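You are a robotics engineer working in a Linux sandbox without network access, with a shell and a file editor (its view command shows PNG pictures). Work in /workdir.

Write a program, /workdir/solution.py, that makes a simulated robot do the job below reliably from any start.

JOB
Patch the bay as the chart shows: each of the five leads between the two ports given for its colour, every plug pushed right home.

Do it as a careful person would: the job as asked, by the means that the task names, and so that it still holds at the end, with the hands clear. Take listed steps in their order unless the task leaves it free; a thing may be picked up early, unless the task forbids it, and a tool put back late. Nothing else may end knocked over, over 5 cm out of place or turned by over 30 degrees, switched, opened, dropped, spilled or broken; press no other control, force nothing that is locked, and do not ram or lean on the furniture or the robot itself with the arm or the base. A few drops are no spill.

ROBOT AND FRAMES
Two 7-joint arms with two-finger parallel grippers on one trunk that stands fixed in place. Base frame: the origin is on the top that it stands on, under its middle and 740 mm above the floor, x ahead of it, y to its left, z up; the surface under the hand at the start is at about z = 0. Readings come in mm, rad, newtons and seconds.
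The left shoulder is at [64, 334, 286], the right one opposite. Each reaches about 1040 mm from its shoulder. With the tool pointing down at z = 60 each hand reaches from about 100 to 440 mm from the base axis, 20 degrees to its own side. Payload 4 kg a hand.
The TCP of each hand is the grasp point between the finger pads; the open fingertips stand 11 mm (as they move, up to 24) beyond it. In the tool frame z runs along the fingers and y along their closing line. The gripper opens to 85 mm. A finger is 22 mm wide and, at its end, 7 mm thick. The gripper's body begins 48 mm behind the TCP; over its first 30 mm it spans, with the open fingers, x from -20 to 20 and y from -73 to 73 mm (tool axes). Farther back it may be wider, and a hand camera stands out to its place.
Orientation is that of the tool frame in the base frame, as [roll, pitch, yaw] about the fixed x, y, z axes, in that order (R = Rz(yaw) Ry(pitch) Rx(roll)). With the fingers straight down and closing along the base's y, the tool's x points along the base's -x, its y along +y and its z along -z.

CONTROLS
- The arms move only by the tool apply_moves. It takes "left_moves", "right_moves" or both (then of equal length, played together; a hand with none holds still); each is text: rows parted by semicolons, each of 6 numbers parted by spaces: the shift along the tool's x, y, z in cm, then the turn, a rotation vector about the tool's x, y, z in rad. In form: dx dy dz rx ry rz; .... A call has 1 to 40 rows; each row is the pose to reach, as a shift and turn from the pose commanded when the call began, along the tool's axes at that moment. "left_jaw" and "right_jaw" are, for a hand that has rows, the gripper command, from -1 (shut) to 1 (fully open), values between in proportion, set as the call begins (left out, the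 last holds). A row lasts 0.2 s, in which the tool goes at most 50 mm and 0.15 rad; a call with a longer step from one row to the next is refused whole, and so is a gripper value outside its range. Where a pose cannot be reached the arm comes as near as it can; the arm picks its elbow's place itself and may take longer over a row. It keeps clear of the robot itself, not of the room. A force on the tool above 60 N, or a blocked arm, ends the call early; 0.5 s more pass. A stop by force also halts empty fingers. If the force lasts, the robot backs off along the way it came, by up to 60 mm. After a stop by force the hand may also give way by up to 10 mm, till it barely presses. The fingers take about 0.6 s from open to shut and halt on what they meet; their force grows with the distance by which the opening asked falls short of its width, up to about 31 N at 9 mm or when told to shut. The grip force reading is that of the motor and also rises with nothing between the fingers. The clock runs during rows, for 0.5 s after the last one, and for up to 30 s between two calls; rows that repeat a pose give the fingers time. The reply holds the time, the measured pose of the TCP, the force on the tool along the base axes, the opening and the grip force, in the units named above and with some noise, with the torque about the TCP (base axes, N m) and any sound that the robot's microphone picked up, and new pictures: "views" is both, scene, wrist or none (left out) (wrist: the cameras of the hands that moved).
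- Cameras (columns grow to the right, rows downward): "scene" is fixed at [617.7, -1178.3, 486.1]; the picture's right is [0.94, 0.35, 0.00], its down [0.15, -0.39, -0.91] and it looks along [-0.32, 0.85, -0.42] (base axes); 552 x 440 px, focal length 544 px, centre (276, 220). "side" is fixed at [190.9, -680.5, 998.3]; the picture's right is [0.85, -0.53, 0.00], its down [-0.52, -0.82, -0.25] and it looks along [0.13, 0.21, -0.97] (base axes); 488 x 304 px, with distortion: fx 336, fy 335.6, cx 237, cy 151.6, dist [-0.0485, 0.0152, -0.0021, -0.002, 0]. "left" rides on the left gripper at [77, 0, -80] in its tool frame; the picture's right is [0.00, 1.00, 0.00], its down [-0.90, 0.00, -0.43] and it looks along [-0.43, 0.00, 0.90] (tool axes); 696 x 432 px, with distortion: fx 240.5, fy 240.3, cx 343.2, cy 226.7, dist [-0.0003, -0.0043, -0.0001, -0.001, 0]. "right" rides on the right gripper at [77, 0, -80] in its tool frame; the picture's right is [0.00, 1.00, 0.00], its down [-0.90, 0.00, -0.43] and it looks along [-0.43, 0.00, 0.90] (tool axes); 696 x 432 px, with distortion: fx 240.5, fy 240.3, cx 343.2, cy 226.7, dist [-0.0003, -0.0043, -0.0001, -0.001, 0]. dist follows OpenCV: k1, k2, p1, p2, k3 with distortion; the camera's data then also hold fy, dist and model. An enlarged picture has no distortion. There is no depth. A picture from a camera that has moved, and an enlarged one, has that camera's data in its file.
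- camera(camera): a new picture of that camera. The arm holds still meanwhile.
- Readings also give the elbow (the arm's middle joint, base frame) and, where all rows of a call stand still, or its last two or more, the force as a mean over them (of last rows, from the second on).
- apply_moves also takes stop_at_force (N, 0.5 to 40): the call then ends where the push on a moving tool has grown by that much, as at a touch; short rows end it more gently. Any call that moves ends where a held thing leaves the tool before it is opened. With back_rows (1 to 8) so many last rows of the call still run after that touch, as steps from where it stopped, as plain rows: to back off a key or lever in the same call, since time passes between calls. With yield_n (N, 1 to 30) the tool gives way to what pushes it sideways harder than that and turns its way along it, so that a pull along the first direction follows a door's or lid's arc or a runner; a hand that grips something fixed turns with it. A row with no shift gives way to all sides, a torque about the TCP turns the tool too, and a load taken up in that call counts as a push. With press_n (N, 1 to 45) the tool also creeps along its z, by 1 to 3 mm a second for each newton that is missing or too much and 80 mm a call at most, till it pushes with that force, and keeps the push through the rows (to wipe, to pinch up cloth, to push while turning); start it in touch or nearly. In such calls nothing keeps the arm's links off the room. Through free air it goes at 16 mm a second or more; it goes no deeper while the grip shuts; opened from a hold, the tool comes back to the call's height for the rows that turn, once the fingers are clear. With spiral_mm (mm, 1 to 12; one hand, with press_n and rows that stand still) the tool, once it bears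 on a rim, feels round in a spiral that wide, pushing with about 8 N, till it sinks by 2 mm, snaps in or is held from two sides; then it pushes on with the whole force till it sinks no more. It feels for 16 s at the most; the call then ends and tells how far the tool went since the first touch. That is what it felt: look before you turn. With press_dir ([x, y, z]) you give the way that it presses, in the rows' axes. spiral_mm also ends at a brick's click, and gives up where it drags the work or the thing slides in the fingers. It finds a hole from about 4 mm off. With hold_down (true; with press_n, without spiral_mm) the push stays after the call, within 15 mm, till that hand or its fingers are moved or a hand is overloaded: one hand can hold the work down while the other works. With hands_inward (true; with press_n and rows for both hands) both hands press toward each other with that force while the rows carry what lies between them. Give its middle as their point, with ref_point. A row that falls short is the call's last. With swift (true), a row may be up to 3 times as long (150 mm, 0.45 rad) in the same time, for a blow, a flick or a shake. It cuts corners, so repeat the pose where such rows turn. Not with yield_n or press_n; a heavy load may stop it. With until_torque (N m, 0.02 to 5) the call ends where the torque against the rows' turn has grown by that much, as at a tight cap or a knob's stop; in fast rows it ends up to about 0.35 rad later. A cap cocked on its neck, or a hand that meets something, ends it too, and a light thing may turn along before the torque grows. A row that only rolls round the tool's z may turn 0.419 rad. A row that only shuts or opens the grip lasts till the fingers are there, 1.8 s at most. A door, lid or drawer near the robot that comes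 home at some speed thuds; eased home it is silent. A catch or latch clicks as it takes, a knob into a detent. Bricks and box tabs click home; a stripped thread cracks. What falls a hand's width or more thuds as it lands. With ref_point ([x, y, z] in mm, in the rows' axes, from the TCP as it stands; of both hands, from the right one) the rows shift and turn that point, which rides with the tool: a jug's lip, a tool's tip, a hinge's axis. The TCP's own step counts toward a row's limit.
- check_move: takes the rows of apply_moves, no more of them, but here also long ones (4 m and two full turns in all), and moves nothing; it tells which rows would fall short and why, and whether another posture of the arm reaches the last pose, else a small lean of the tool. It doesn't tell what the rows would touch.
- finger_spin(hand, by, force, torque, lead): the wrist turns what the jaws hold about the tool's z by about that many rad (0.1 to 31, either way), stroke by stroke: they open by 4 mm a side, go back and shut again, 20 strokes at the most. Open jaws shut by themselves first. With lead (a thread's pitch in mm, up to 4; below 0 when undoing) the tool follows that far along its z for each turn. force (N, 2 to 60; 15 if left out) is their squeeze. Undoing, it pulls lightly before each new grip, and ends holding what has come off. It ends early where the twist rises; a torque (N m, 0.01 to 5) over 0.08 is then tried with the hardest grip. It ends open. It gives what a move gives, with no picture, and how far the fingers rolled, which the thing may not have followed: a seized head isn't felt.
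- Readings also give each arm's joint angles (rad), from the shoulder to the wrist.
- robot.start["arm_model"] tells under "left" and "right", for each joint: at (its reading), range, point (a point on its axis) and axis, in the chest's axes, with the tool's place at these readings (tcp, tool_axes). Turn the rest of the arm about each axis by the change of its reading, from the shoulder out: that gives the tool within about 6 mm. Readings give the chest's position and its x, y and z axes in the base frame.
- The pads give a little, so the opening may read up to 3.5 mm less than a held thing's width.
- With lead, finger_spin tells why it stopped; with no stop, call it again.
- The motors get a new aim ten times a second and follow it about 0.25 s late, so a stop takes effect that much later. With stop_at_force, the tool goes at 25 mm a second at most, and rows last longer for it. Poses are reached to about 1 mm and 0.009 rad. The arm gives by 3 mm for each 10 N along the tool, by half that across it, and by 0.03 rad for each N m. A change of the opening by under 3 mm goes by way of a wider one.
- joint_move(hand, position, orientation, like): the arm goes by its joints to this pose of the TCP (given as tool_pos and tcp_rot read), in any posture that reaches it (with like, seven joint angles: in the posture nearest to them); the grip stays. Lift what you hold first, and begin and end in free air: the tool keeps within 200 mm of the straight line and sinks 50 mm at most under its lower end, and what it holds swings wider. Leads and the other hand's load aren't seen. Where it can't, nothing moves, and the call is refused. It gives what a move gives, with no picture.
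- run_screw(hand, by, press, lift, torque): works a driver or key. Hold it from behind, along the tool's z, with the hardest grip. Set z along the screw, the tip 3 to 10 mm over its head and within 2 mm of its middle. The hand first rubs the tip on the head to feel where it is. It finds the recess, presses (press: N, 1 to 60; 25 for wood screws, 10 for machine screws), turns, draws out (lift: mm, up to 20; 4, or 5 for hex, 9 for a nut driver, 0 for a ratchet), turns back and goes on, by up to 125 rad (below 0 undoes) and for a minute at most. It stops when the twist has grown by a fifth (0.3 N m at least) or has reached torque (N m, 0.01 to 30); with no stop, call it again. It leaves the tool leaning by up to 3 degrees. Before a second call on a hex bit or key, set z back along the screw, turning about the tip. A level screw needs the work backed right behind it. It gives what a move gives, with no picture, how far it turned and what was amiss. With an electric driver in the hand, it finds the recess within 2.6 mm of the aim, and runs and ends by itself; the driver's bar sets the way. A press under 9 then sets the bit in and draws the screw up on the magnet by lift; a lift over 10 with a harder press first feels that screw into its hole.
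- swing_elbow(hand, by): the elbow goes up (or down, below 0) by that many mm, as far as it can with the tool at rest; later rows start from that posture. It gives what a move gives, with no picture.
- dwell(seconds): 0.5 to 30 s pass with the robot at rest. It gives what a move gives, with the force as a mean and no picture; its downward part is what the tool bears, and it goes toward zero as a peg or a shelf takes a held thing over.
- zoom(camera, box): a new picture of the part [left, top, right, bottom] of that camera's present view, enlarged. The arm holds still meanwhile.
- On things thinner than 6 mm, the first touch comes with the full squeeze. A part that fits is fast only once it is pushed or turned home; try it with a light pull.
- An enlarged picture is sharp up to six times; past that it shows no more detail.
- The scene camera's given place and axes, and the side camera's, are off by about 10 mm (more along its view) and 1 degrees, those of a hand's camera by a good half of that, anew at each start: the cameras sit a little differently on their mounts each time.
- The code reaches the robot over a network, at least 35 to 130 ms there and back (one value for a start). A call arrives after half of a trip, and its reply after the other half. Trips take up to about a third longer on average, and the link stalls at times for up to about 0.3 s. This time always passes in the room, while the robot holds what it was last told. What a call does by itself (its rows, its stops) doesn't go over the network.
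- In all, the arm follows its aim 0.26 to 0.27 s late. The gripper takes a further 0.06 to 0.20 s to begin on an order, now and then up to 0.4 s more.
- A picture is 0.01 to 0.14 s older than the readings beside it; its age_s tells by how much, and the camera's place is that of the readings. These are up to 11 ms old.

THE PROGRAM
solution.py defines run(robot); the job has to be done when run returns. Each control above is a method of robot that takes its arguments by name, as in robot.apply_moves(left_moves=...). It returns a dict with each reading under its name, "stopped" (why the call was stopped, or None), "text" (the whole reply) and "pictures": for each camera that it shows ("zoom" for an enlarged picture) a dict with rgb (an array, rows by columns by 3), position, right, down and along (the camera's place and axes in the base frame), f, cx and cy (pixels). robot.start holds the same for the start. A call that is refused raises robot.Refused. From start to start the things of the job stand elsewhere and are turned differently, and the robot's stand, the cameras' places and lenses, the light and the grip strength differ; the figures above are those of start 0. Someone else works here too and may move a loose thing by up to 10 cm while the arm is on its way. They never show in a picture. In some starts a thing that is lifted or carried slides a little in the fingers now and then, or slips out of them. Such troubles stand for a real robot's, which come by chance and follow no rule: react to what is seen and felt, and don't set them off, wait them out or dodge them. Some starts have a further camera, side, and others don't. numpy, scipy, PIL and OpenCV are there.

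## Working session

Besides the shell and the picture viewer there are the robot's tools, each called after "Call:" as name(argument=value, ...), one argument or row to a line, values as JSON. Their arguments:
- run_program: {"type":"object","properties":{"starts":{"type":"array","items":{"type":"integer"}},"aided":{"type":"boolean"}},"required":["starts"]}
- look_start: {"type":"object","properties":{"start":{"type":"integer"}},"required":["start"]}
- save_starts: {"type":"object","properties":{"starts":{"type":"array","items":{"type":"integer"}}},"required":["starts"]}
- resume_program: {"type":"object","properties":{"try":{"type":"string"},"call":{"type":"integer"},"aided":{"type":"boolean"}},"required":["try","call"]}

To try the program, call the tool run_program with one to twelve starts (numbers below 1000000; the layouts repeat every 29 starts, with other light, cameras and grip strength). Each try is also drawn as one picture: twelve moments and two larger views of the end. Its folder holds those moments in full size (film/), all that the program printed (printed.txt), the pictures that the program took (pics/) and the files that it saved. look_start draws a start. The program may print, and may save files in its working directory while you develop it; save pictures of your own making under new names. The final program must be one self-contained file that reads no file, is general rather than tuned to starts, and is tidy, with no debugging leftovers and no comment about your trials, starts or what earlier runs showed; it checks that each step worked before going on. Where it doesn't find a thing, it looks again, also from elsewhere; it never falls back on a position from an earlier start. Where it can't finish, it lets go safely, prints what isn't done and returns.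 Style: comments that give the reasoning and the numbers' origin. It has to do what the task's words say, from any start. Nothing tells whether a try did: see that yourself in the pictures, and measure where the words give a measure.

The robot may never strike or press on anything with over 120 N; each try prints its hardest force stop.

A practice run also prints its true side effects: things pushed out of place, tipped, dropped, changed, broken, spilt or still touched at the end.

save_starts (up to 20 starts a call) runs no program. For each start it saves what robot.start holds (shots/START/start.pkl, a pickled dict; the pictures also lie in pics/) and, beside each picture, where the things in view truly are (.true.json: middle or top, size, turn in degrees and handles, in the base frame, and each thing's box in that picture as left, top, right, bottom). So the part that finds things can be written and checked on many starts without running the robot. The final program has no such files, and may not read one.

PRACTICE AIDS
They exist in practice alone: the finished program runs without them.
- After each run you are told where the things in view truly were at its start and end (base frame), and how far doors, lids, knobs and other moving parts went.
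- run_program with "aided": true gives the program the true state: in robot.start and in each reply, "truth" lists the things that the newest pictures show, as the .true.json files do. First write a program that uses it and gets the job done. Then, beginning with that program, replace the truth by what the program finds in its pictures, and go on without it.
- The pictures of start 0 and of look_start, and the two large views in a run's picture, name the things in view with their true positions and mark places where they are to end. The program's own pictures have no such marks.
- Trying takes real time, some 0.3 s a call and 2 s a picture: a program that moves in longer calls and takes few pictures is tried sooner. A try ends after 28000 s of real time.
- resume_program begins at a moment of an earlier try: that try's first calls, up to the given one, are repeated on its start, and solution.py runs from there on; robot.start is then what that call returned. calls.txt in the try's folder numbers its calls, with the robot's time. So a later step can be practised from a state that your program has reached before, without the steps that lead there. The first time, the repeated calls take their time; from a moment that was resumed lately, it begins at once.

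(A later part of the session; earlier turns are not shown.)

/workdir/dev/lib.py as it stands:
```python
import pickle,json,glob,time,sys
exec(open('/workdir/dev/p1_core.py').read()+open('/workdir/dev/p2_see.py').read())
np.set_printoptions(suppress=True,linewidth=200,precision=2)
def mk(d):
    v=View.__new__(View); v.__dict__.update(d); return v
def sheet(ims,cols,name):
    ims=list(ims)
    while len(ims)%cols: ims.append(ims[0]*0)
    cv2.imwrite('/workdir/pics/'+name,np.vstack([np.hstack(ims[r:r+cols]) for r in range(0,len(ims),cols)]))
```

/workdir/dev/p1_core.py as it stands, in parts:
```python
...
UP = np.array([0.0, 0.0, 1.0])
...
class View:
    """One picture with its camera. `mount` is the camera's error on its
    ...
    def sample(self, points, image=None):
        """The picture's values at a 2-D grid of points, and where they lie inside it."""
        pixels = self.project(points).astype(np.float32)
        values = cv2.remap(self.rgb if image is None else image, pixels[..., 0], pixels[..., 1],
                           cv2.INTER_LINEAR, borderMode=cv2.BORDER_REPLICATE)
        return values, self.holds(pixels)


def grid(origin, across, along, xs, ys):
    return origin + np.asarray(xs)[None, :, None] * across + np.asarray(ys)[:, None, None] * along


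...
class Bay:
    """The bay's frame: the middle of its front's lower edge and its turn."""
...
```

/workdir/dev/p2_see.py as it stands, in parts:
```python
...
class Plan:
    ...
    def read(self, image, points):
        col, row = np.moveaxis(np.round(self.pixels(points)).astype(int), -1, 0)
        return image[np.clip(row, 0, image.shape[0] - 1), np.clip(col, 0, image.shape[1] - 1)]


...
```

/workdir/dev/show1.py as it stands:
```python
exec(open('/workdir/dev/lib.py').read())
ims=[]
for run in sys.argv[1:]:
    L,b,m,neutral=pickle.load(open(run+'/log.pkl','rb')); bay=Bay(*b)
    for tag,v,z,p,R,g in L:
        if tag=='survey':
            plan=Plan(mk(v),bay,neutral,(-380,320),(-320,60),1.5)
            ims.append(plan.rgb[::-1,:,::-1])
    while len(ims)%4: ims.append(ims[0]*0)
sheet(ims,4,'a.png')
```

Call:
run_program(
  starts=[15,14],
)

```text
start 15: the program crashed; ended at 7 s after 7 calls; force stops 0; side effects: none; picture: runs/006_start15/film.png
truly, at the start (base frame, mm): red patch lead middle [228.0, -462.0, 3.0]; red plug middle [307.0, -361.0, 7.0], turned -48.0 degrees; red plug middle [338.0, -395.0, 7.0], turned -48.0 degrees; yellow patch lead middle [399.0, -651.0, 3.0]; yellow plug middle [491.0, -560.0, 7.0], turned -56.0 degrees; yellow plug middle [517.0, -598.0, 7.0], turned -56.0 degrees; green patch lead middle [201.0, -371.0, 3.0]; green plug middle [254.0, -254.0, 7.0], turned -35.0 degrees; green plug middle [292.0, -280.0, 7.0], turned -35.0 degrees; blue patch lead middle [358.0, -551.0, 3.0]; blue plug middle [445.0, -458.0, 7.0], turned -52.0 degrees; blue plug middle [475.0, -494.0, 7.0], turned -54.0 degrees; purple patch lead middle [301.0, -483.0, 3.0]; purple plug middle [398.0, -392.0, 7.0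], turned -53.0 degrees; purple plug middle [416.0, -435.0, 7.0], turned -58.0 degrees; patch bay middle [489.0, -309.0, 44.0], turned -43.0 degrees
truly, at the end (base frame, mm): red patch lead middle [228.0, -462.0, 3.0]; red plug middle [307.0, -361.0, 7.0], turned -48.0 degrees; red plug middle [338.0, -395.0, 7.0], turned -48.0 degrees; yellow patch lead middle [399.0, -651.0, 3.0]; yellow plug middle [491.0, -560.0, 7.0], turned -56.0 degrees; yellow plug middle [517.0, -598.0, 7.0], turned -56.0 degrees; green patch lead middle [201.0, -371.0, 3.0]; green plug middle [254.0, -254.0, 7.0], turned -35.0 degrees; green plug middle [292.0, -280.0, 7.0], turned -35.0 degrees; blue patch lead middle [358.0, -551.0, 3.0]; blue plug middle [445.0, -458.0, 7.0], turned -52.0 degrees; blue plug middle [475.0, -494.0, 7.0], turned -54.0 degrees; purple patch lead middle [301.0, -483.0, 3.0]; purple plug middle [398.0, -392.0, 7.0], turned -53.0 degrees; purple plug middle [416.0, -435.0, 7.0], turned -58.0 degrees; patch bay middle [489.0, -309.0, 44.0], turned -43.0 degrees
0 0
Traceback (most recent call last):
  File "solution.py", line 543, in run
    bay=calibrate(robot,arm)
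  File "solution.py", line 523, in calibrate
    bay,arm.mount,off=fit_bay(S,bay,arm.mount); print(bay.numbers,arm.mount,off.max())
                      ~~~~~~~^^^^^^^^^^^^^^^^^
  File "solution.py", line 292, in fit_bay
    fit = least_squares(misses, np.r_[bay.numbers, mount], loss="soft_l1", f_scale=0.3,
  File "solution.py", line 290, in misses
    return np.r_[np.concatenate(out).ravel(), numbers[3:] / np.repeat([6.0, 0.01], 3) * 0.15]
                 ~~~~~~~~~~~~~~^^^^^
ValueError: need at least one array to concatenate

start 14: the program ran to its end; ended at 310 s after 263 calls; force stops 0; side effects: patch bay was pushed out of place; picture: runs/006_start14/film.png
truly, at the start (base frame, mm): red patch lead middle [245.0, -485.0, 3.0]; red plug middle [300.0, -368.0, 7.0], turned -35.0 degrees; red plug middle [337.0, -394.0, 7.0], turned -35.0 degrees; yellow patch lead middle [465.0, -641.0, 3.0]; yellow plug middle [540.0, -536.0, 7.0], turned -46.0 degrees; yellow plug middle [572.0, -569.0, 7.0], turned -46.0 degrees; green patch lead middle [190.0, -201.0, 3.0]; green plug middle [291.0, -122.0, 7.0], turned -62.0 degrees; green plug middle [313.0, -162.0, 7.0], turned -62.0 degrees; blue patch lead middle [371.0, -615.0, 3.0]; blue plug middle [436.0, -504.0, 7.0], turned -41.0 degrees; blue plug middle [471.0, -534.0, 7.0], turned -41.0 degrees; purple patch lead middle [325.0, -552.0, 3.0]; purple plug middle [382.0, -436.0, 7.0], turned -36.0 degrees; purple plug middle [419.0, -463.0, 7.0], turned -36.0 degrees; patch bay middle [531.0, -344.0, 44.0], turned -48.0 degrees
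truly, at the end (base frame, mm): red patch lead middle [205.0, -98.0, 24.0]; red plug middle [275.0, 55.0, 40.0], turned -78.0 degrees; red plug middle [329.0, -210.0, 40.0], turned -78.0 degrees; yellow patch lead middle [312.0, -459.0, 7.0]; yellow plug middle [312.0, -295.0, 9.0], turned -22.0 degrees; yellow plug middle [476.0, -523.0, 7.0], turned -109.0 degrees; green patch lead middle [181.0, -276.0, 15.0]; green plug middle [282.0, -284.0, 7.0], turned 107.0 degrees; green plug middle [285.0, -350.0, 8.0], turned 22.0 degrees; blue patch lead middle [220.0, -289.0, 11.0]; blue plug middle [335.0, -347.0, 7.0], turned -116.0 degrees; blue plug middle [337.0, -247.0, 40.0], turned -78.0 degrees; purple patch lead middle [247.0, -250.0, 37.0]; purple plug middle [353.0, -319.0, 40.0], turned -78.0 degrees; purple plug middle [312.0, -126.0, 40.0], turned -78.0 degrees; patch chart middle [647.0, -161.0, 166.0], turned -48.0 degrees
  -0.01  0.  ] 0.8533333333333334
  carried [0.75 0.54 0.2 ] 14.1 None
  pre  [-29.49  -0.21  19.61] [-1.   -0.    0.04] 0.8 tip [-0.84 -4.45 -2.21]
  in1 [136.99 -26.1   40.45] [ 0.25 -0.76 -0.3 ] True
yellow 7 [(array([156.95, -58.  ,   7.  ]), 0, np.float64(1.3)), (array([193.17, -61.1 ,   7.  ]), 6, np.float64(1.26))]
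  fit [157.98 -59.34   7.04] [ 0.03  1.   -0.01] 0.7733333333333333
  touch [1.35 1.66 3.52] stopped in row 1 (right hand):
  grip 3.5 32.2 [-0.9 -0.8 15.5]
yellow 2 [(array([195.95, -61.  ,   7.  ]), 0, np.float64(1.32)), (array([164.73, -46.09,   7.  ]), -6, np.float64(1.29))]
  fit [164.58 -48.54   7.01] [ 0.06  1.   -0.  ] 0.68
  touch [-0.89 -1.15 -0.56] stopped in row 1 (right hand):
  grip 14.2 33.9 [ 0.  -0.4  0. ]
  held [-27.25   0.38  19.41] [-1.   -0.01 -0.01] 0.5866666666666667
  carried [ 11.19  -8.94 -13.9 ] 14.2 None
  pre  [-26.69   0.19  18.36] [-1.    0.   -0.05] 0.72 tip [ 2.02 -6.71  2.22]
  in1 [-167.98  -36.77   40.24] [ 3.42 -5.48  1.2 ] True
............................................................................................................................................................................................................................................................................................................................................................................................................................................................................................................................................................................................................................................................................................................................................................................................................................................................................................................................................................................................................................................................................................................................................................................................................................................................................................................................................................................................................................................................................................................................................................
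```

```bash
cd /workdir; head -64 runs/006_start14/printed.txt | cut -c1-170 | sed 's/np.float64//g; s/array//g'; python3 dev/show1.py runs/006_start14; ls runs/006_start15/pics | grep png; python3 - <<'E'
import cv2,glob,numpy as np
f=sorted(glob.glob('/workdir/runs/006_start15/pics/*right.png'))
cv2.imwrite('/workdir/pics/b.png',np.hstack([cv2.imread(x) for x in (f[1],f[-1])]))
E
```

```text
12 12
[ 493.19 -380.19   -0.84] [ 0.01  0.95 -1.27 -0.   -0.   -0.  ] 0.08870024939154401
30 [ 488.9  -380.73   -0.84] [ 2.95 -2.4  -3.29 -0.26 -0.38  0.13] 0.3439475950825815 0.11145318992064566
purple 6 [(([ -32.58, -110.38,    7.  ]), 12, (1.5)), (([  12.42, -101.38,    7.  ]), 12, (1.5))]
  fit [  12.99 -100.73    7.09] [-0.21  0.98 -0.  ] 0.96
  touch [-0.11  0.94 -0.98] stopped in row 1 (right hand):
  grip 13.8 34.0 [ 0.9  0.3 -0.3]
  held [-25.2    0.45  18.71] [-1.    0.   -0.01] 0.8933333333333333
  carried [-0.42 -0.02 -0.6 ] 13.8 None
  pre  [-24.26   0.14  16.81] [-1.   -0.01 -0.08] 0.9066666666666666 tip [ 0.65 -7.16  4.11]
  in1 [-24.56 -22.1   39.06] [-0.56 -1.38 -2.9 ] False
  in2 [-24.67   0.14  39.19] [ 1.81 -7.12 -6.3 ] False ['heard: snap']
purple 11 [(([-74.83, -31.1 ,   7.  ]), 6, (1.5))]
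  fit [-74.79 -30.58   7.14] [-0.12  0.99 -0.  ] 0.9733333333333334
  touch [-0.22  0.37 -1.02] stopped in row 1 (right hand):
  grip 14.2 33.7 [ 0.1 -0.5  1.7]
  held [-25.54   0.58  16.83] [-1.    0.   -0.01] 0.8933333333333333
  carried [ 0.17  0.79 -0.2 ] 14.2 None
  pre  [-25.91   0.41  16.3 ] [-1.    0.   -0.07] 0.8666666666666667 tip [ 0.5  -5.57  1.94]
  in1 [172.48 -23.45  40.42] [-0.59  1.74 -0.2 ] False
  in2 [172.57  -1.35  40.22] [-2.13 -7.62  2.3 ] False ['heard: snap']
red 1 [(([-137.58, -126.38,    7.  ]), 12, (1.5)), (([ -92.58, -116.38,    7.  ]), 12, (1.5))]
  fit [-137.71 -125.82    7.08] [-0.22  0.97 -0.  ] 0.9466666666666667
  touch [-0.42  0.55  0.15] stopped in row 1 (right hand):
  grip 14.1 34.0 [-0.1  0.5  0.5]
  held [-25.25   0.46  15.25] [-0.99 -0.   -0.13] 0.8933333333333333
  carried [-0.2  -0.22  0.4 ] 14.1 None
  pre  [-25.83   0.22  14.94] [-0.99  0.   -0.15] 0.8 tip [ 1.03 -4.87  1.76]
  in1 [-209.72  -21.91   40.15] [ 0.12  0.43 -0.7 ] False
  in2 [-209.78    0.2    40.09] [ 4.2  -9.26  3.5 ] False ['heard: snap']
red 8 [(([ -68.66, -101.33,    7.  ]), -42, (1.42))]
  fit [ -67.35 -101.93    7.14] [ 0.71  0.71 -0.  ] 0.96
  touch [ 1.03  1.08 -0.87] stopped in row 1 (right hand):
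  grip 14.4 34.2 [ 0.4 -1.2  0.4]
  held [-26.68   0.04  17.8 ] [-1.   -0.   -0.01] 0.7866666666666666
  carried [ 0.59 -0.39 -0.8 ] 14.4 None
  pre  [-25.93   0.29  17.08] [-1.    0.   -0.06] 0.84 tip [ 0.05 -6.7   2.22]
  in1 [ 61.83 -22.51  39.55] [-0.07 -0.07  0.3 ] False
  in2 [61.78 -0.54 39.89] [ 0.76 -7.39  1.4 ] False []
blue 9 [(([ 102.17, -110.1 ,    7.  ]), 6, (1.36)), (([  56.17, -115.1 ,    7.  ]), 6, (1.33))]
  fit [ 100.91 -109.      7.13] [-0.13  0.99 -0.  ] 0.7866666666666666
  touch [-0.85  0.45  3.13] stopped in row 1 (right hand):
  grip 14.0 34.4 [-0.1  0.2 -0.9]
  held [-26.27   0.03  19.98] [-1.   -0.   -0.01] 0.7733333333333333
  carried [ 0.18 -0.7  -0.5 ] 14.0 None
  pre  [-26.47  -0.09  19.9 ] [-1.   -0.   -0.03] 0.5733333333333334 tip [ 0.49 -5.79  1.33]
  in1 [ 98.79 -22.23  40.39] [ 2.38  0.42 -2.1 ] False
  in2 [98.84 -2.12 40.19] [-0.17 -8.44  1.7 ] False []
blue 4 [(([  4.46, -63.3 ,   7.  ]), 30, (0.97))]
  fit [  5.   -64.47   6.96] [-0.5   0.87 -0.  ] 0.4
  touch [ 1.69  0.13 12.24] stopped in row 1 (right hand):
  grip 3.5 33.9 [3.4 0.5 2.8]
green 3 [(([-325.52,   30.64,    7.  ]), -12, (1.5)), (([-281.52,   16.64,    7.  ]), -12, (1.38))]
  fit [-279.48   18.      6.98] [0.24 0.97 0.  ] 0.6266666666666667
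  touch [ 0.64 -0.76 -0.76] stopped in row 1 (right hand):
  grip 14.1 33.4 [ 1.4 -0.5  2.1]
  held [-28.59   0.34  17.11] [-1. -0. -0.] 0.8266666666666667
  carried [ 0.94 -1.65  0.2 ] 3.2 None
  lost
green 10 [(([-316.3 ,   23.15,    7.  ]), 18, (1.5)), (([-112.52,  -50.36,    7.  ]), -12, (1.48))]
  fit [-113.94  -49.35    7.06] [ 0.12  0.99 -0.01] 0.9466666666666667
  touch [-1.53 -0.78 -1.09] stopped in row 1 (right hand):
  grip 14.4 33.8 [-0.2 -0.7  0. ]
  held [-28.59  -0.11  18.6 ] [-1.   -0.01  0.  ] 0.8533333333333334
000_left.png
000_right.png
000_scene.png
000_side.png
002_right.png
004_right.png
006_zoom.png
008_right.png
```

View /workdir/pics/a.png

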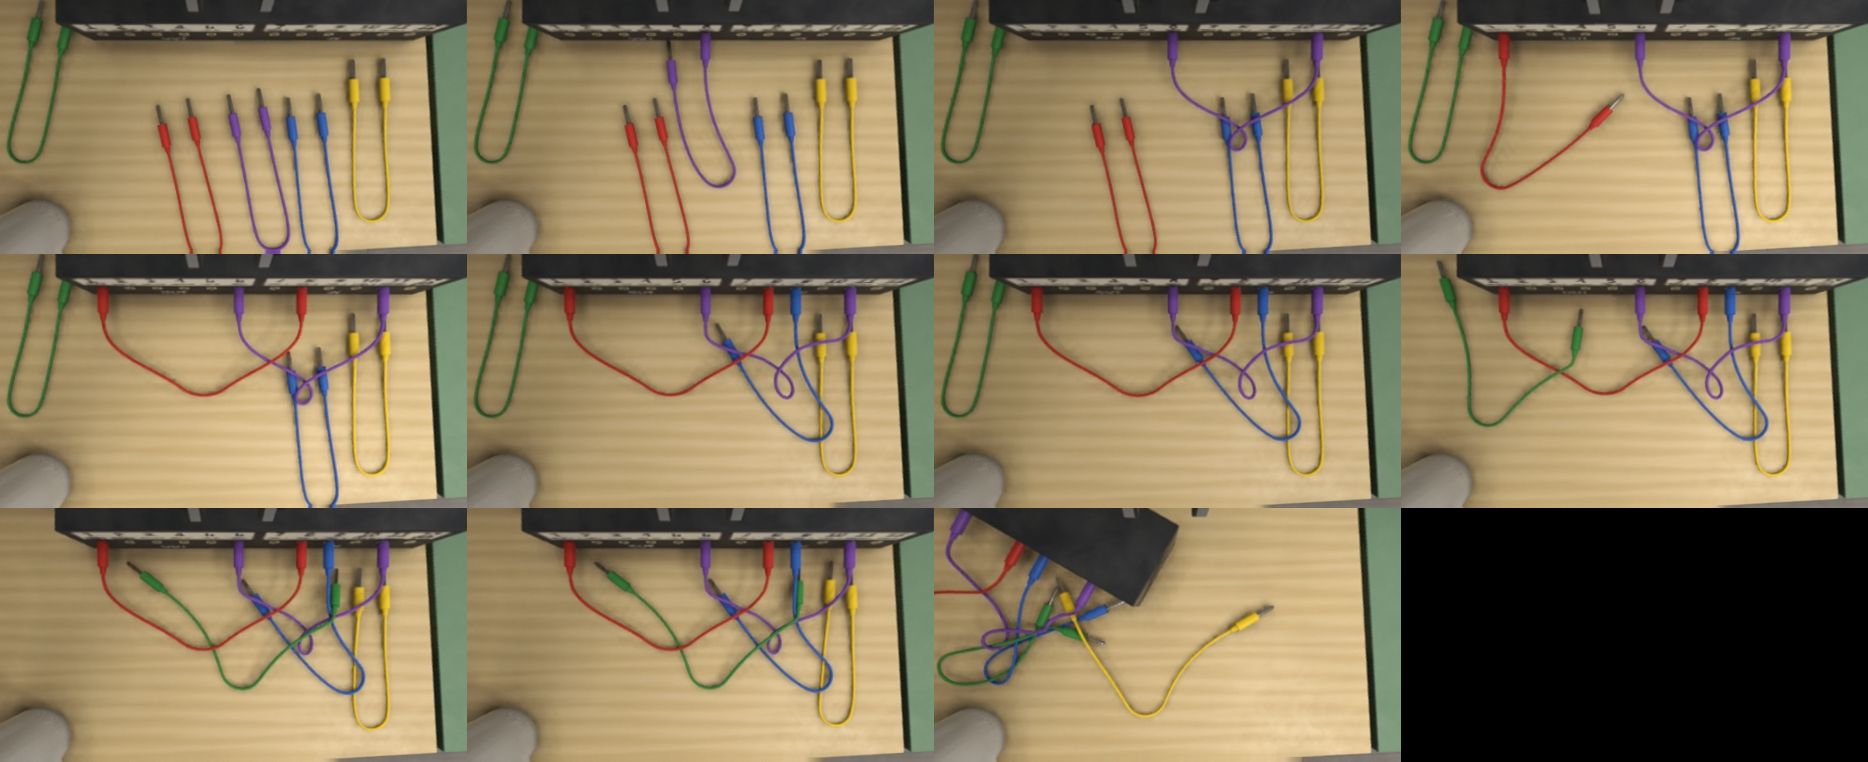

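View /workdir/pics/b.png

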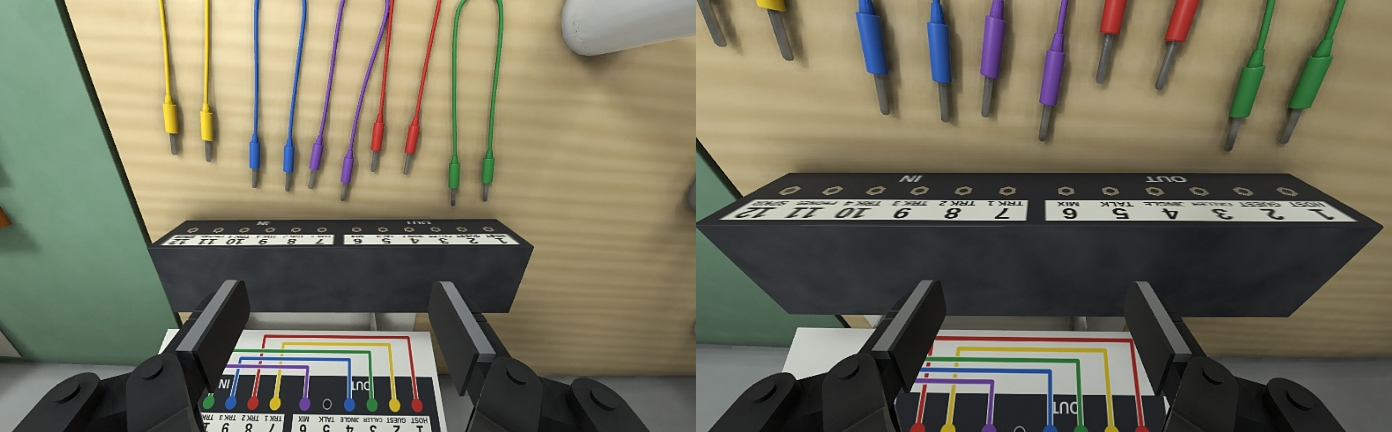

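```bash
cd /workdir; cat >> dev/lib.py <<'E'
def load_pic(path,mount=np.zeros(6)):
    p=json.load(open(path[:-4]+'.json')); p['rgb']=cv2.imread(path)[...,::-1]
    return View(p,mount)
E
cat > dev/t7.py <<'E'
exec(open('/workdir/dev/lib.py').read())
v=load_pic('runs/006_start15/pics/008_right.png')
a=np.radians(-43); bay=Bay(489+55*np.sin(a),-309-55*np.cos(a),a)
im=v.sample(grid(bay.origin,bay.along,UP,np.arange(-240,240,.33),np.arange(90,0,-.33)))[0][...,::-1]
L,b,m,neutral=pickle.load(open('runs/006_start14/log.pkl','rb')); bay=Bay(*b)
ims=[cv2.resize(mk(z).rgb[::-1,::-1,::-1],(485,302)) for tag,v,z,p,R,g in L if tag=='pre'][:5]+[cv2.resize(mk(z).rgb[::-1,::-1,::-1],(485,302)) for tag,v,z,p,R,g in L if tag=='chart']
cv2.imwrite('pics/a.png',np.vstack([im,np.hstack(ims[:3]),np.hstack(ims[3:])]))
E
python3 dev/t7.py; ls -l --time-style=full-iso runs/006_start14/pics/*.png | sed -n '1p;6p;$p'; ls -l --time-style=full-iso runs/006_start1*/ | grep -v pics
```

```text
-rw-r--r-- 1 agent agent 396902 1970-01-01 00:00:00.000000000 +0000 runs/006_start14/pics/000_left.png
-rw-r--r-- 1 agent agent 351809 1970-01-01 00:00:00.000000000 +0000 runs/006_start14/pics/004_right.png
-rw-r--r-- 1 agent agent 358201 1970-01-01 00:00:00.000000000 +0000 runs/006_start14/pics/299_right.png
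runs/006_start14/:
total 62224
-rw-r--r-- 1 agent agent     5678 1970-01-01 00:00:00.000000000 +0000 calls.txt
drwxr-xr-x 2 agent agent     4096 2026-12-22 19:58:07.521174957 +0000 film
-rw-r--r-- 1 agent agent  1245629 1970-01-01 00:00:00.000000000 +0000 film.png
-rw-r--r-- 1 agent agent 62408620 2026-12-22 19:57:49.921174314 +0000 log.pkl
-rw-r--r-- 1 agent agent     6519 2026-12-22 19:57:49.921174314 +0000 printed.txt
-rw-r--r-- 1 agent agent    30383 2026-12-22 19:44:22.056425385 +0000 solution.py

runs/006_start15/:
total 1016
-rw-r--r-- 1 agent agent    118 1970-01-01 00:00:00.000000000 +0000 calls.txt
drwxr-xr-x 2 agent agent   4096 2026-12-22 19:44:43.317145564 +0000 film
-rw-r--r-- 1 agent agent 987788 1970-01-01 00:00:00.000000000 +0000 film.png
-rw-r--r-- 1 agent agent   2376 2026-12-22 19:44:36.041145298 +0000 printed.txt
-rw-r--r-- 1 agent agent  30383 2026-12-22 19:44:22.803624320 +0000 solution.py
```

View /workdir/pics/a.png

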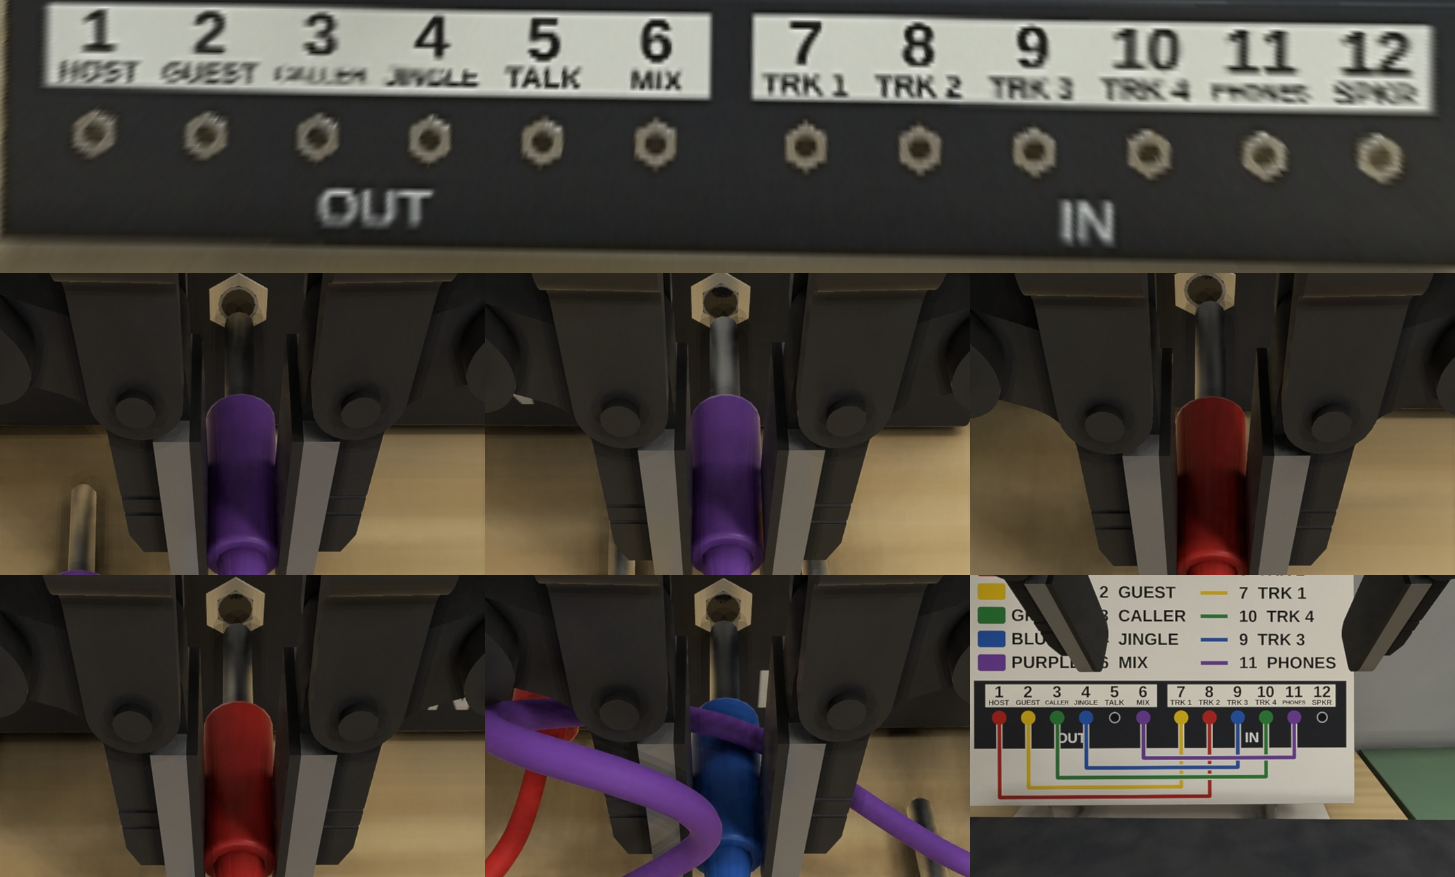

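```bash
cd /workdir; ls dev runs; cat dev/p1_core.py
```

```text
dev:
exp1.py
exp2.py
layouts.py
lib.py
p1_core.py
p2_see.py
show1.py
t1.py
t2.py
t3.py
t4.py
t5.py
t6.py
t7.py
tools_sheet.py

runs:
003_start0
004_start0
004_start3
005_start3
006_start14
006_start15
import re

import cv2
import numpy as np
from scipy.optimize import least_squares
from scipy.spatial.transform import Rotation

UP = np.array([0.0, 0.0, 1.0])

# The bay, measured in calibrated pictures (mm). Bay coordinates: x along the
# front from port 1 to port 12, y into the bay (0 on the front), z up.
BAY_LENGTH, BAY_DEPTH, BAY_HEIGHT = 483.0, 110.0, 88.0
PORT_X = np.r_[-209.5 + 37.0 * np.arange(6), 24.5 + 37.0 * np.arange(6)]
PORT_Z = 40.0
NUT_FLATS, NUT_HOLE = 13.4, 7.6


class Trouble(Exception):
    """A step did not work out."""


def unit(v):
    return v / np.linalg.norm(v)


def turn(rotvec):
    return Rotation.from_rotvec(rotvec).as_matrix()


def rotvec(matrix):
    return Rotation.from_matrix(matrix).as_rotvec()


def heading(angle):
    return np.array([np.cos(angle), np.sin(angle), 0.0])


def grip_axes(ahead, tilt=0.0, roll=0.0):
    """Tool axes for fingers that close across the level direction `ahead`,
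    with the camera behind them. tilt leans the wrist back, roll leans it to
    the right."""
    z = np.sin(tilt) * ahead - np.cos(tilt) * UP
    x = -np.cos(tilt) * ahead - np.sin(tilt) * UP
    return turn(ahead * roll) @ np.c_[x, np.cross(z, x), z]


# ---------------------------------------------------------------- pictures

class View:
    """One picture with its camera. `mount` is the camera's error on its
    mount: a shift and a rotation vector in the camera's own axes."""

    def __init__(self, picture, mount):
        self.rgb = np.ascontiguousarray(picture["rgb"])
        self.size = np.array(self.rgb.shape[1::-1])
        self.focal = np.array([picture["f"], picture.get("fy", picture["f"])])
        # The given centre counts from the picture's corner, arrays from the first pixel's middle.
        self.centre = np.array([picture["cx"], picture["cy"]]) - 0.5
        self.dist = np.array(picture.get("dist", np.zeros(5)), float)
        u, _, vt = np.linalg.svd(np.c_[picture["right"], picture["down"], picture["along"]])
        self.given_axes = u @ vt
        self.given_place = np.array(picture["position"], float)
        self.remount(mount)

    def remount(self, mount):
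        self.place = self.given_place + self.given_axes @ mount[:3]
        self.axes = self.given_axes @ turn(mount[3:])

    def project(self, points):
        d = (points - self.place) @ self.axes
        depth = np.maximum(d[..., 2], 1e-3)
        x, y = d[..., 0] / depth, d[..., 1] / depth
        k1, k2, p1, p2 = self.dist[:4]
        r2 = np.minimum(x * x + y * y, 4.0)  # the lens model only holds within the picture
        radial = 1 + k1 * r2 + k2 * r2 * r2
        if self.dist.any():
            x, y = (x * radial + 2 * p1 * x * y + p2 * (r2 + 2 * x * x),
                    y * radial + p1 * (r2 + 2 * y * y) + 2 * p2 * x * y)
        return np.clip(np.stack([x, y], -1) * self.focal + self.centre, -1e4, 1e4)

    def holds(self, pixels, margin=1.0):
        return np.all((pixels >= margin) & (pixels <= self.size - 1 - margin), -1)

    def sample(self, points, image=None):
        """The picture's values at a 2-D grid of points, and where they lie inside it."""
        pixels = self.project(points).astype(np.float32)
        values = cv2.remap(self.rgb if image is None else image, pixels[..., 0], pixels[..., 1],
                           cv2.INTER_LINEAR, borderMode=cv2.BORDER_REPLICATE)
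        return values, self.holds(pixels)


def grid(origin, across, along, xs, ys):
    return origin + np.asarray(xs)[None, :, None] * across + np.asarray(ys)[:, None, None] * along


# --------------------------------------------------------------------- arm

class Arm:
    """The right arm, moved to poses in the base frame."""

    def __init__(self, robot):
        self.robot = robot
        self.mount = np.zeros(6)
        self.take(robot.start)

    def take(self, reply):
        self.reply = reply
        self.place = np.array(reply["right_tool_pos"], float)
        self.axes = Rotation.from_euler("xyz", reply["right_tcp_rot"]).as_matrix()
        self.force = np.array(reply["right_wrist_force"], float)
        self.gap = float(reply["right_finger_gap"])
        self.stopped = reply["stopped"]

    def rows(self, poses, step, hold=0):
        """Rows through the poses. They count from the measured pose, so each
        move also takes out what the last one missed."""
        rows, last = [], np.zeros(6)
        for place, axes in poses:
            goal = np.r_[self.axes.T @ (place - self.place), rotvec(self.axes.T @ axes)]
            count = int(np.ceil(max(np.linalg.norm((goal - last)[:3]) / step,
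                                    np.linalg.norm((goal - last)[3:]) / 0.12, 1)))
            rows += [last + (goal - last) * (k + 1) / count for k in range(count)]
            last = goal
        rows += [last] * hold
        return [" ".join("%.5f" % v for v in np.r_[row[:3] / 10, row[3:]]) for row in rows]

    def follow(self, poses, step=35.0, hold=0, gap=None, **options):
        if gap is not None:
            options["right_jaw"] = float(np.clip(gap / 42.5 - 1, -1, 1))
        rows = self.rows(poses, step, hold)
        self.take(self.robot.apply_moves(right_moves=";".join(rows[:40]), **options))

    def move(self, place, axes=None, **options):
        self.follow([(place, self.axes if axes is None else axes)], **options)

    def picture(self):
        return View(self.robot.camera(camera="right")["pictures"]["right"], self.mount)

    def zoom(self, box):
        reply = self.robot.zoom(camera="right", box=[int(v) for v in box])
        return View(reply["pictures"]["zoom"], self.mount)


# --------------------------------------------------------------------- bay

class Bay:
    """The bay's frame: the middle of its front's lower edge and its turn."""

    def __init__(self, x, y, yaw):
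        self.numbers = np.array([x, y, yaw])
        self.origin = np.array([x, y, 0.0])
        self.along = heading(yaw)
        self.inward = heading(yaw + np.pi / 2)
        self.axes = np.c_[self.along, self.inward, UP]

    def point(self, x, y, z):
        return self.origin + self.axes @ np.array([x, y, z], float)

    def local(self, points):
        return (points - self.origin) @ self.axes

    def port(self, index):
        return self.point(PORT_X[index], 0, PORT_Z)

    def corners(self):
        return np.array([self.point(x, y, z) for x in (-BAY_LENGTH / 2, BAY_LENGTH / 2)
                         for y in (0, BAY_DEPTH) for z in (0, BAY_HEIGHT)])


def outline_mask(view, points):
    mask = np.zeros(view.rgb.shape[:2], np.uint8)
    cv2.fillConvexPoly(mask, cv2.convexHull(np.round(view.project(points) * 4).astype(np.int32)), 1, shift=2)
    return mask > 0


def hand_mask(view, place, axes, gap, slack):
    """Where the hand itself may show: the pads, their links and the body, as
    boxes in the tool frame grown by `slack` mm."""
    mask = np.zeros(view.rgb.shape[:2], bool)
    tip = 11 + 13 * np.sqrt(max(1 - (gap / 86) ** 2, 0))  # 11 mm when open, 24 when shut
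    half = gap / 2
    for side in (-1, 1):
        for slices in ([(11, half, half + 14, tip), (11, half, half + 14, tip - 38)],
                       [(19, half - 1, half + 20, tip - 36), (19, 5, 73, -55), (19, half, half + 32, tip - 45)],
                       [(30, 0, 40, -50), (38, 0, 73, -72)]):
            box = [(x * (width + slack), side * y, z + slack) for width, inner, outer, z in slices
                   for x in (-1, 1) for y in (inner - slack, outer + slack)]
            mask |= outline_mask(view, place + np.array(box) @ axes.T)
    return mask


def find_bay_roughly(view, hidden, shoulder):
    """The black box of the bay's size in a picture from above. Returns the
    bay and the share of the visible outline that is dark, or None."""
    light = np.log(cv2.GaussianBlur(view.rgb.max(2).astype(np.float32), (0, 0), 1.5) + 4)
    black, usual = np.percentile(light[~hidden], [4, 60])
    dark = np.clip((black + 0.45 * (usual - black) - light) * 5, -1, 1).astype(np.float32)
    dark[hidden] = 0
    # First a bar of the bay's size, turned in steps, over a 5 mm map at two thirds of its height.
    steps = np.arange(-700, 700, 5.0)
    middle = np.r_[view.place[:2], 60.0]
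    plan, inside = view.sample(grid(middle, heading(0), heading(np.pi / 2), steps, steps), dark)
    plan[~inside] = 0
    x, y = np.meshgrid(np.arange(-56, 57) * 5.0, np.arange(-56, 57) * 5.0)
    best = (-np.inf,)
    for yaw in np.radians(np.arange(0, 180, 6)):
        beyond = np.maximum(np.abs(x * np.cos(yaw) + y * np.sin(yaw)) - BAY_LENGTH / 2,
                            np.abs(y * np.cos(yaw) - x * np.sin(yaw)) - BAY_DEPTH / 2)
        bar = (beyond < 0) - 0.7 * ((beyond > 15) & (beyond < 40))
        _, score, _, spot = cv2.minMaxLoc(cv2.filter2D(plan, -1, bar.astype(np.float32)))
        best = max(best, (score, yaw, spot))
    _, yaw, spot = best
    centre = middle + np.r_[steps[spot[0]], steps[spot[1]], 0]
    if heading(yaw + np.pi / 2) @ (centre - shoulder) < 0:  # the front is the side towards the arm
        yaw -= np.pi
    numbers = np.r_[(centre - heading(yaw + np.pi / 2) * BAY_DEPTH / 2)[:2], yaw]

    # Then the box's true outline is shifted until it covers the most black.
    def covered(trial):
        return dark[outline_mask(view, Bay(*trial).corners())].sum()

    score = covered(numbers)
    for size in (16, 8, 4, 2):
        changes = np.array([[*heading(numbers[2])[:2], 0], [*heading(numbers[2] + np.pi / 2)[:2], 0],
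                            [0, 0, 1 / 240]]) * size
        for _ in range(10):
            trials = [numbers + sign * change for change in changes for sign in (-1, 1)]
            scores = [covered(trial) for trial in trials]
            if max(scores) <= score:
                break
            score, numbers = max(scores), trials[int(np.argmax(scores))]
    bay = Bay(*numbers)
    shown = outline_mask(view, bay.corners()) & ~hidden
    if shown.sum() < 5000 or np.mean(dark[shown] > 0) < 0.5:
        return None
    return bay


def find_nuts(view, bay, reach):
    """Centres of the ports' hexagon nuts within `reach` mm of the port row
    (as bay x, bay z, match score), from the picture laid flat on the front."""
    cell = 0.33
    xs = np.arange(PORT_X[0] - reach - 12, PORT_X[-1] + reach + 12, cell)
    zs = np.arange(PORT_Z - reach - 12, PORT_Z + reach + 12, cell)
    front, inside = view.sample(grid(bay.origin, bay.along, UP, xs, zs), view.rgb.astype(np.float32).mean(2))
    half = int(10 / cell)
    x, z = np.meshgrid(np.arange(-half, half + 1) * cell, np.arange(-half, half + 1) * cell)
    flat = np.max([np.abs(x * np.cos(a) + z * np.sin(a)) for a in np.radians([0, 60, 120])], 0)
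    nut = np.clip((NUT_FLATS / 2 - flat) / cell + 0.5, 0, 1) * np.clip((np.hypot(x, z) - NUT_HOLE / 2) / cell + 0.5, 0, 1)
    match = cv2.matchTemplate(front, cv2.GaussianBlur(nut.astype(np.float32), (0, 0), 0.6 / cell), cv2.TM_CCOEFF_NORMED)
    whole = cv2.erode(inside.astype(np.uint8), np.ones((2 * half + 1,) * 2, np.uint8))[half:-half, half:-half] > 0
    peaks = (match == cv2.dilate(match, np.ones((31, 31), np.uint8))) & (match > 0.75) & whole
    nuts = []
    for row, col in np.argwhere(peaks[1:-1, 1:-1]) + 1:
        offsets = [0.5 * (a - c) / min(a - 2 * b + c, -1e-9)
                   for a, b, c in (match[row, col - 1:col + 2], match[row - 1:row + 2, col])]
        nuts.append((xs[col + half] + offsets[0] * cell, zs[row + half] + offsets[1] * cell, match[row, col]))
    return np.array(nuts).reshape(-1, 3)


def number_nuts(nuts):
    """Which nut is which port, where the bay is only roughly known: the wider
    gap between ports 6 and 7 and the row's two ends settle it."""
    best = []
    for first in nuts:
        for index in range(len(PORT_X)):
            for scale in np.arange(0.85, 1.16, 0.02):
                expected = first[0] + (PORT_X - PORT_X[index]) * scale
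                off = np.abs(nuts[:, 0, None] - expected)
                near = (off.min(1) < 5) & (np.abs(nuts[:, 1] - first[1]) < 4 + 0.06 * np.abs(nuts[:, 0] - first[0]))
                best = max(best, [np.sum(6 - off.min(1)[near]), list(zip(np.flatnonzero(near), off.argmin(1)[near]))])
    return best[1] if best else []


def fit_bay(sightings, bay, mount, free_mount=True):
    """The bay's pose and the camera's mounting error that best explain the
    sightings (view, port index, pixel). Returns them and each miss in mm."""
    views = list({id(view): view for view, _, _ in sightings}.values())
    groups = [(view, np.array([i for v, i, _ in sightings if v is view]),
               np.array([p for v, _, p in sightings if v is view])) for view in views]

    def misses(numbers):
        trial, out = Bay(*numbers[:3]), []
        for view, indices, pixels in groups:
            view.remount(numbers[3:] if free_mount else mount)
            ports = trial.origin + PORT_X[indices, None] * trial.along + PORT_Z * UP
            depth = np.clip((ports - view.place) @ view.axes[:, 2], 50, 400)
            out.append((view.project(ports) - pixels) * depth[:, None] / view.focal)
        # The mount is good to some 6 mm and 0.6 degrees, a sighting to 0.15 mm.
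        return np.r_[np.concatenate(out).ravel(), numbers[3:] / np.repeat([6.0, 0.01], 3) * 0.15]

    fit = least_squares(misses, np.r_[bay.numbers, mount], loss="soft_l1", f_scale=0.3,
                        x_scale=[1, 1, 0.005, 1, 1, 1, 0.005, 0.005, 0.005])
    off = np.linalg.norm(misses(fit.x)[:-6].reshape(-1, 2), axis=1)
    return Bay(*fit.x[:3]), (fit.x[3:] if free_mount else mount), off


def sight_ports(view, bay, reach):
    """Sightings of the ports whose nuts show within `reach` mm of their expected places."""
    sightings = []
    for x, z, score in find_nuts(view, bay, reach):
        index = int(np.argmin(np.abs(PORT_X - x)))
        if score > 0.88 and np.hypot(x - PORT_X[index], z - PORT_Z) < reach:
            sightings.append((view, index, view.project(bay.point(x, 0, z))))
    return sightings
```

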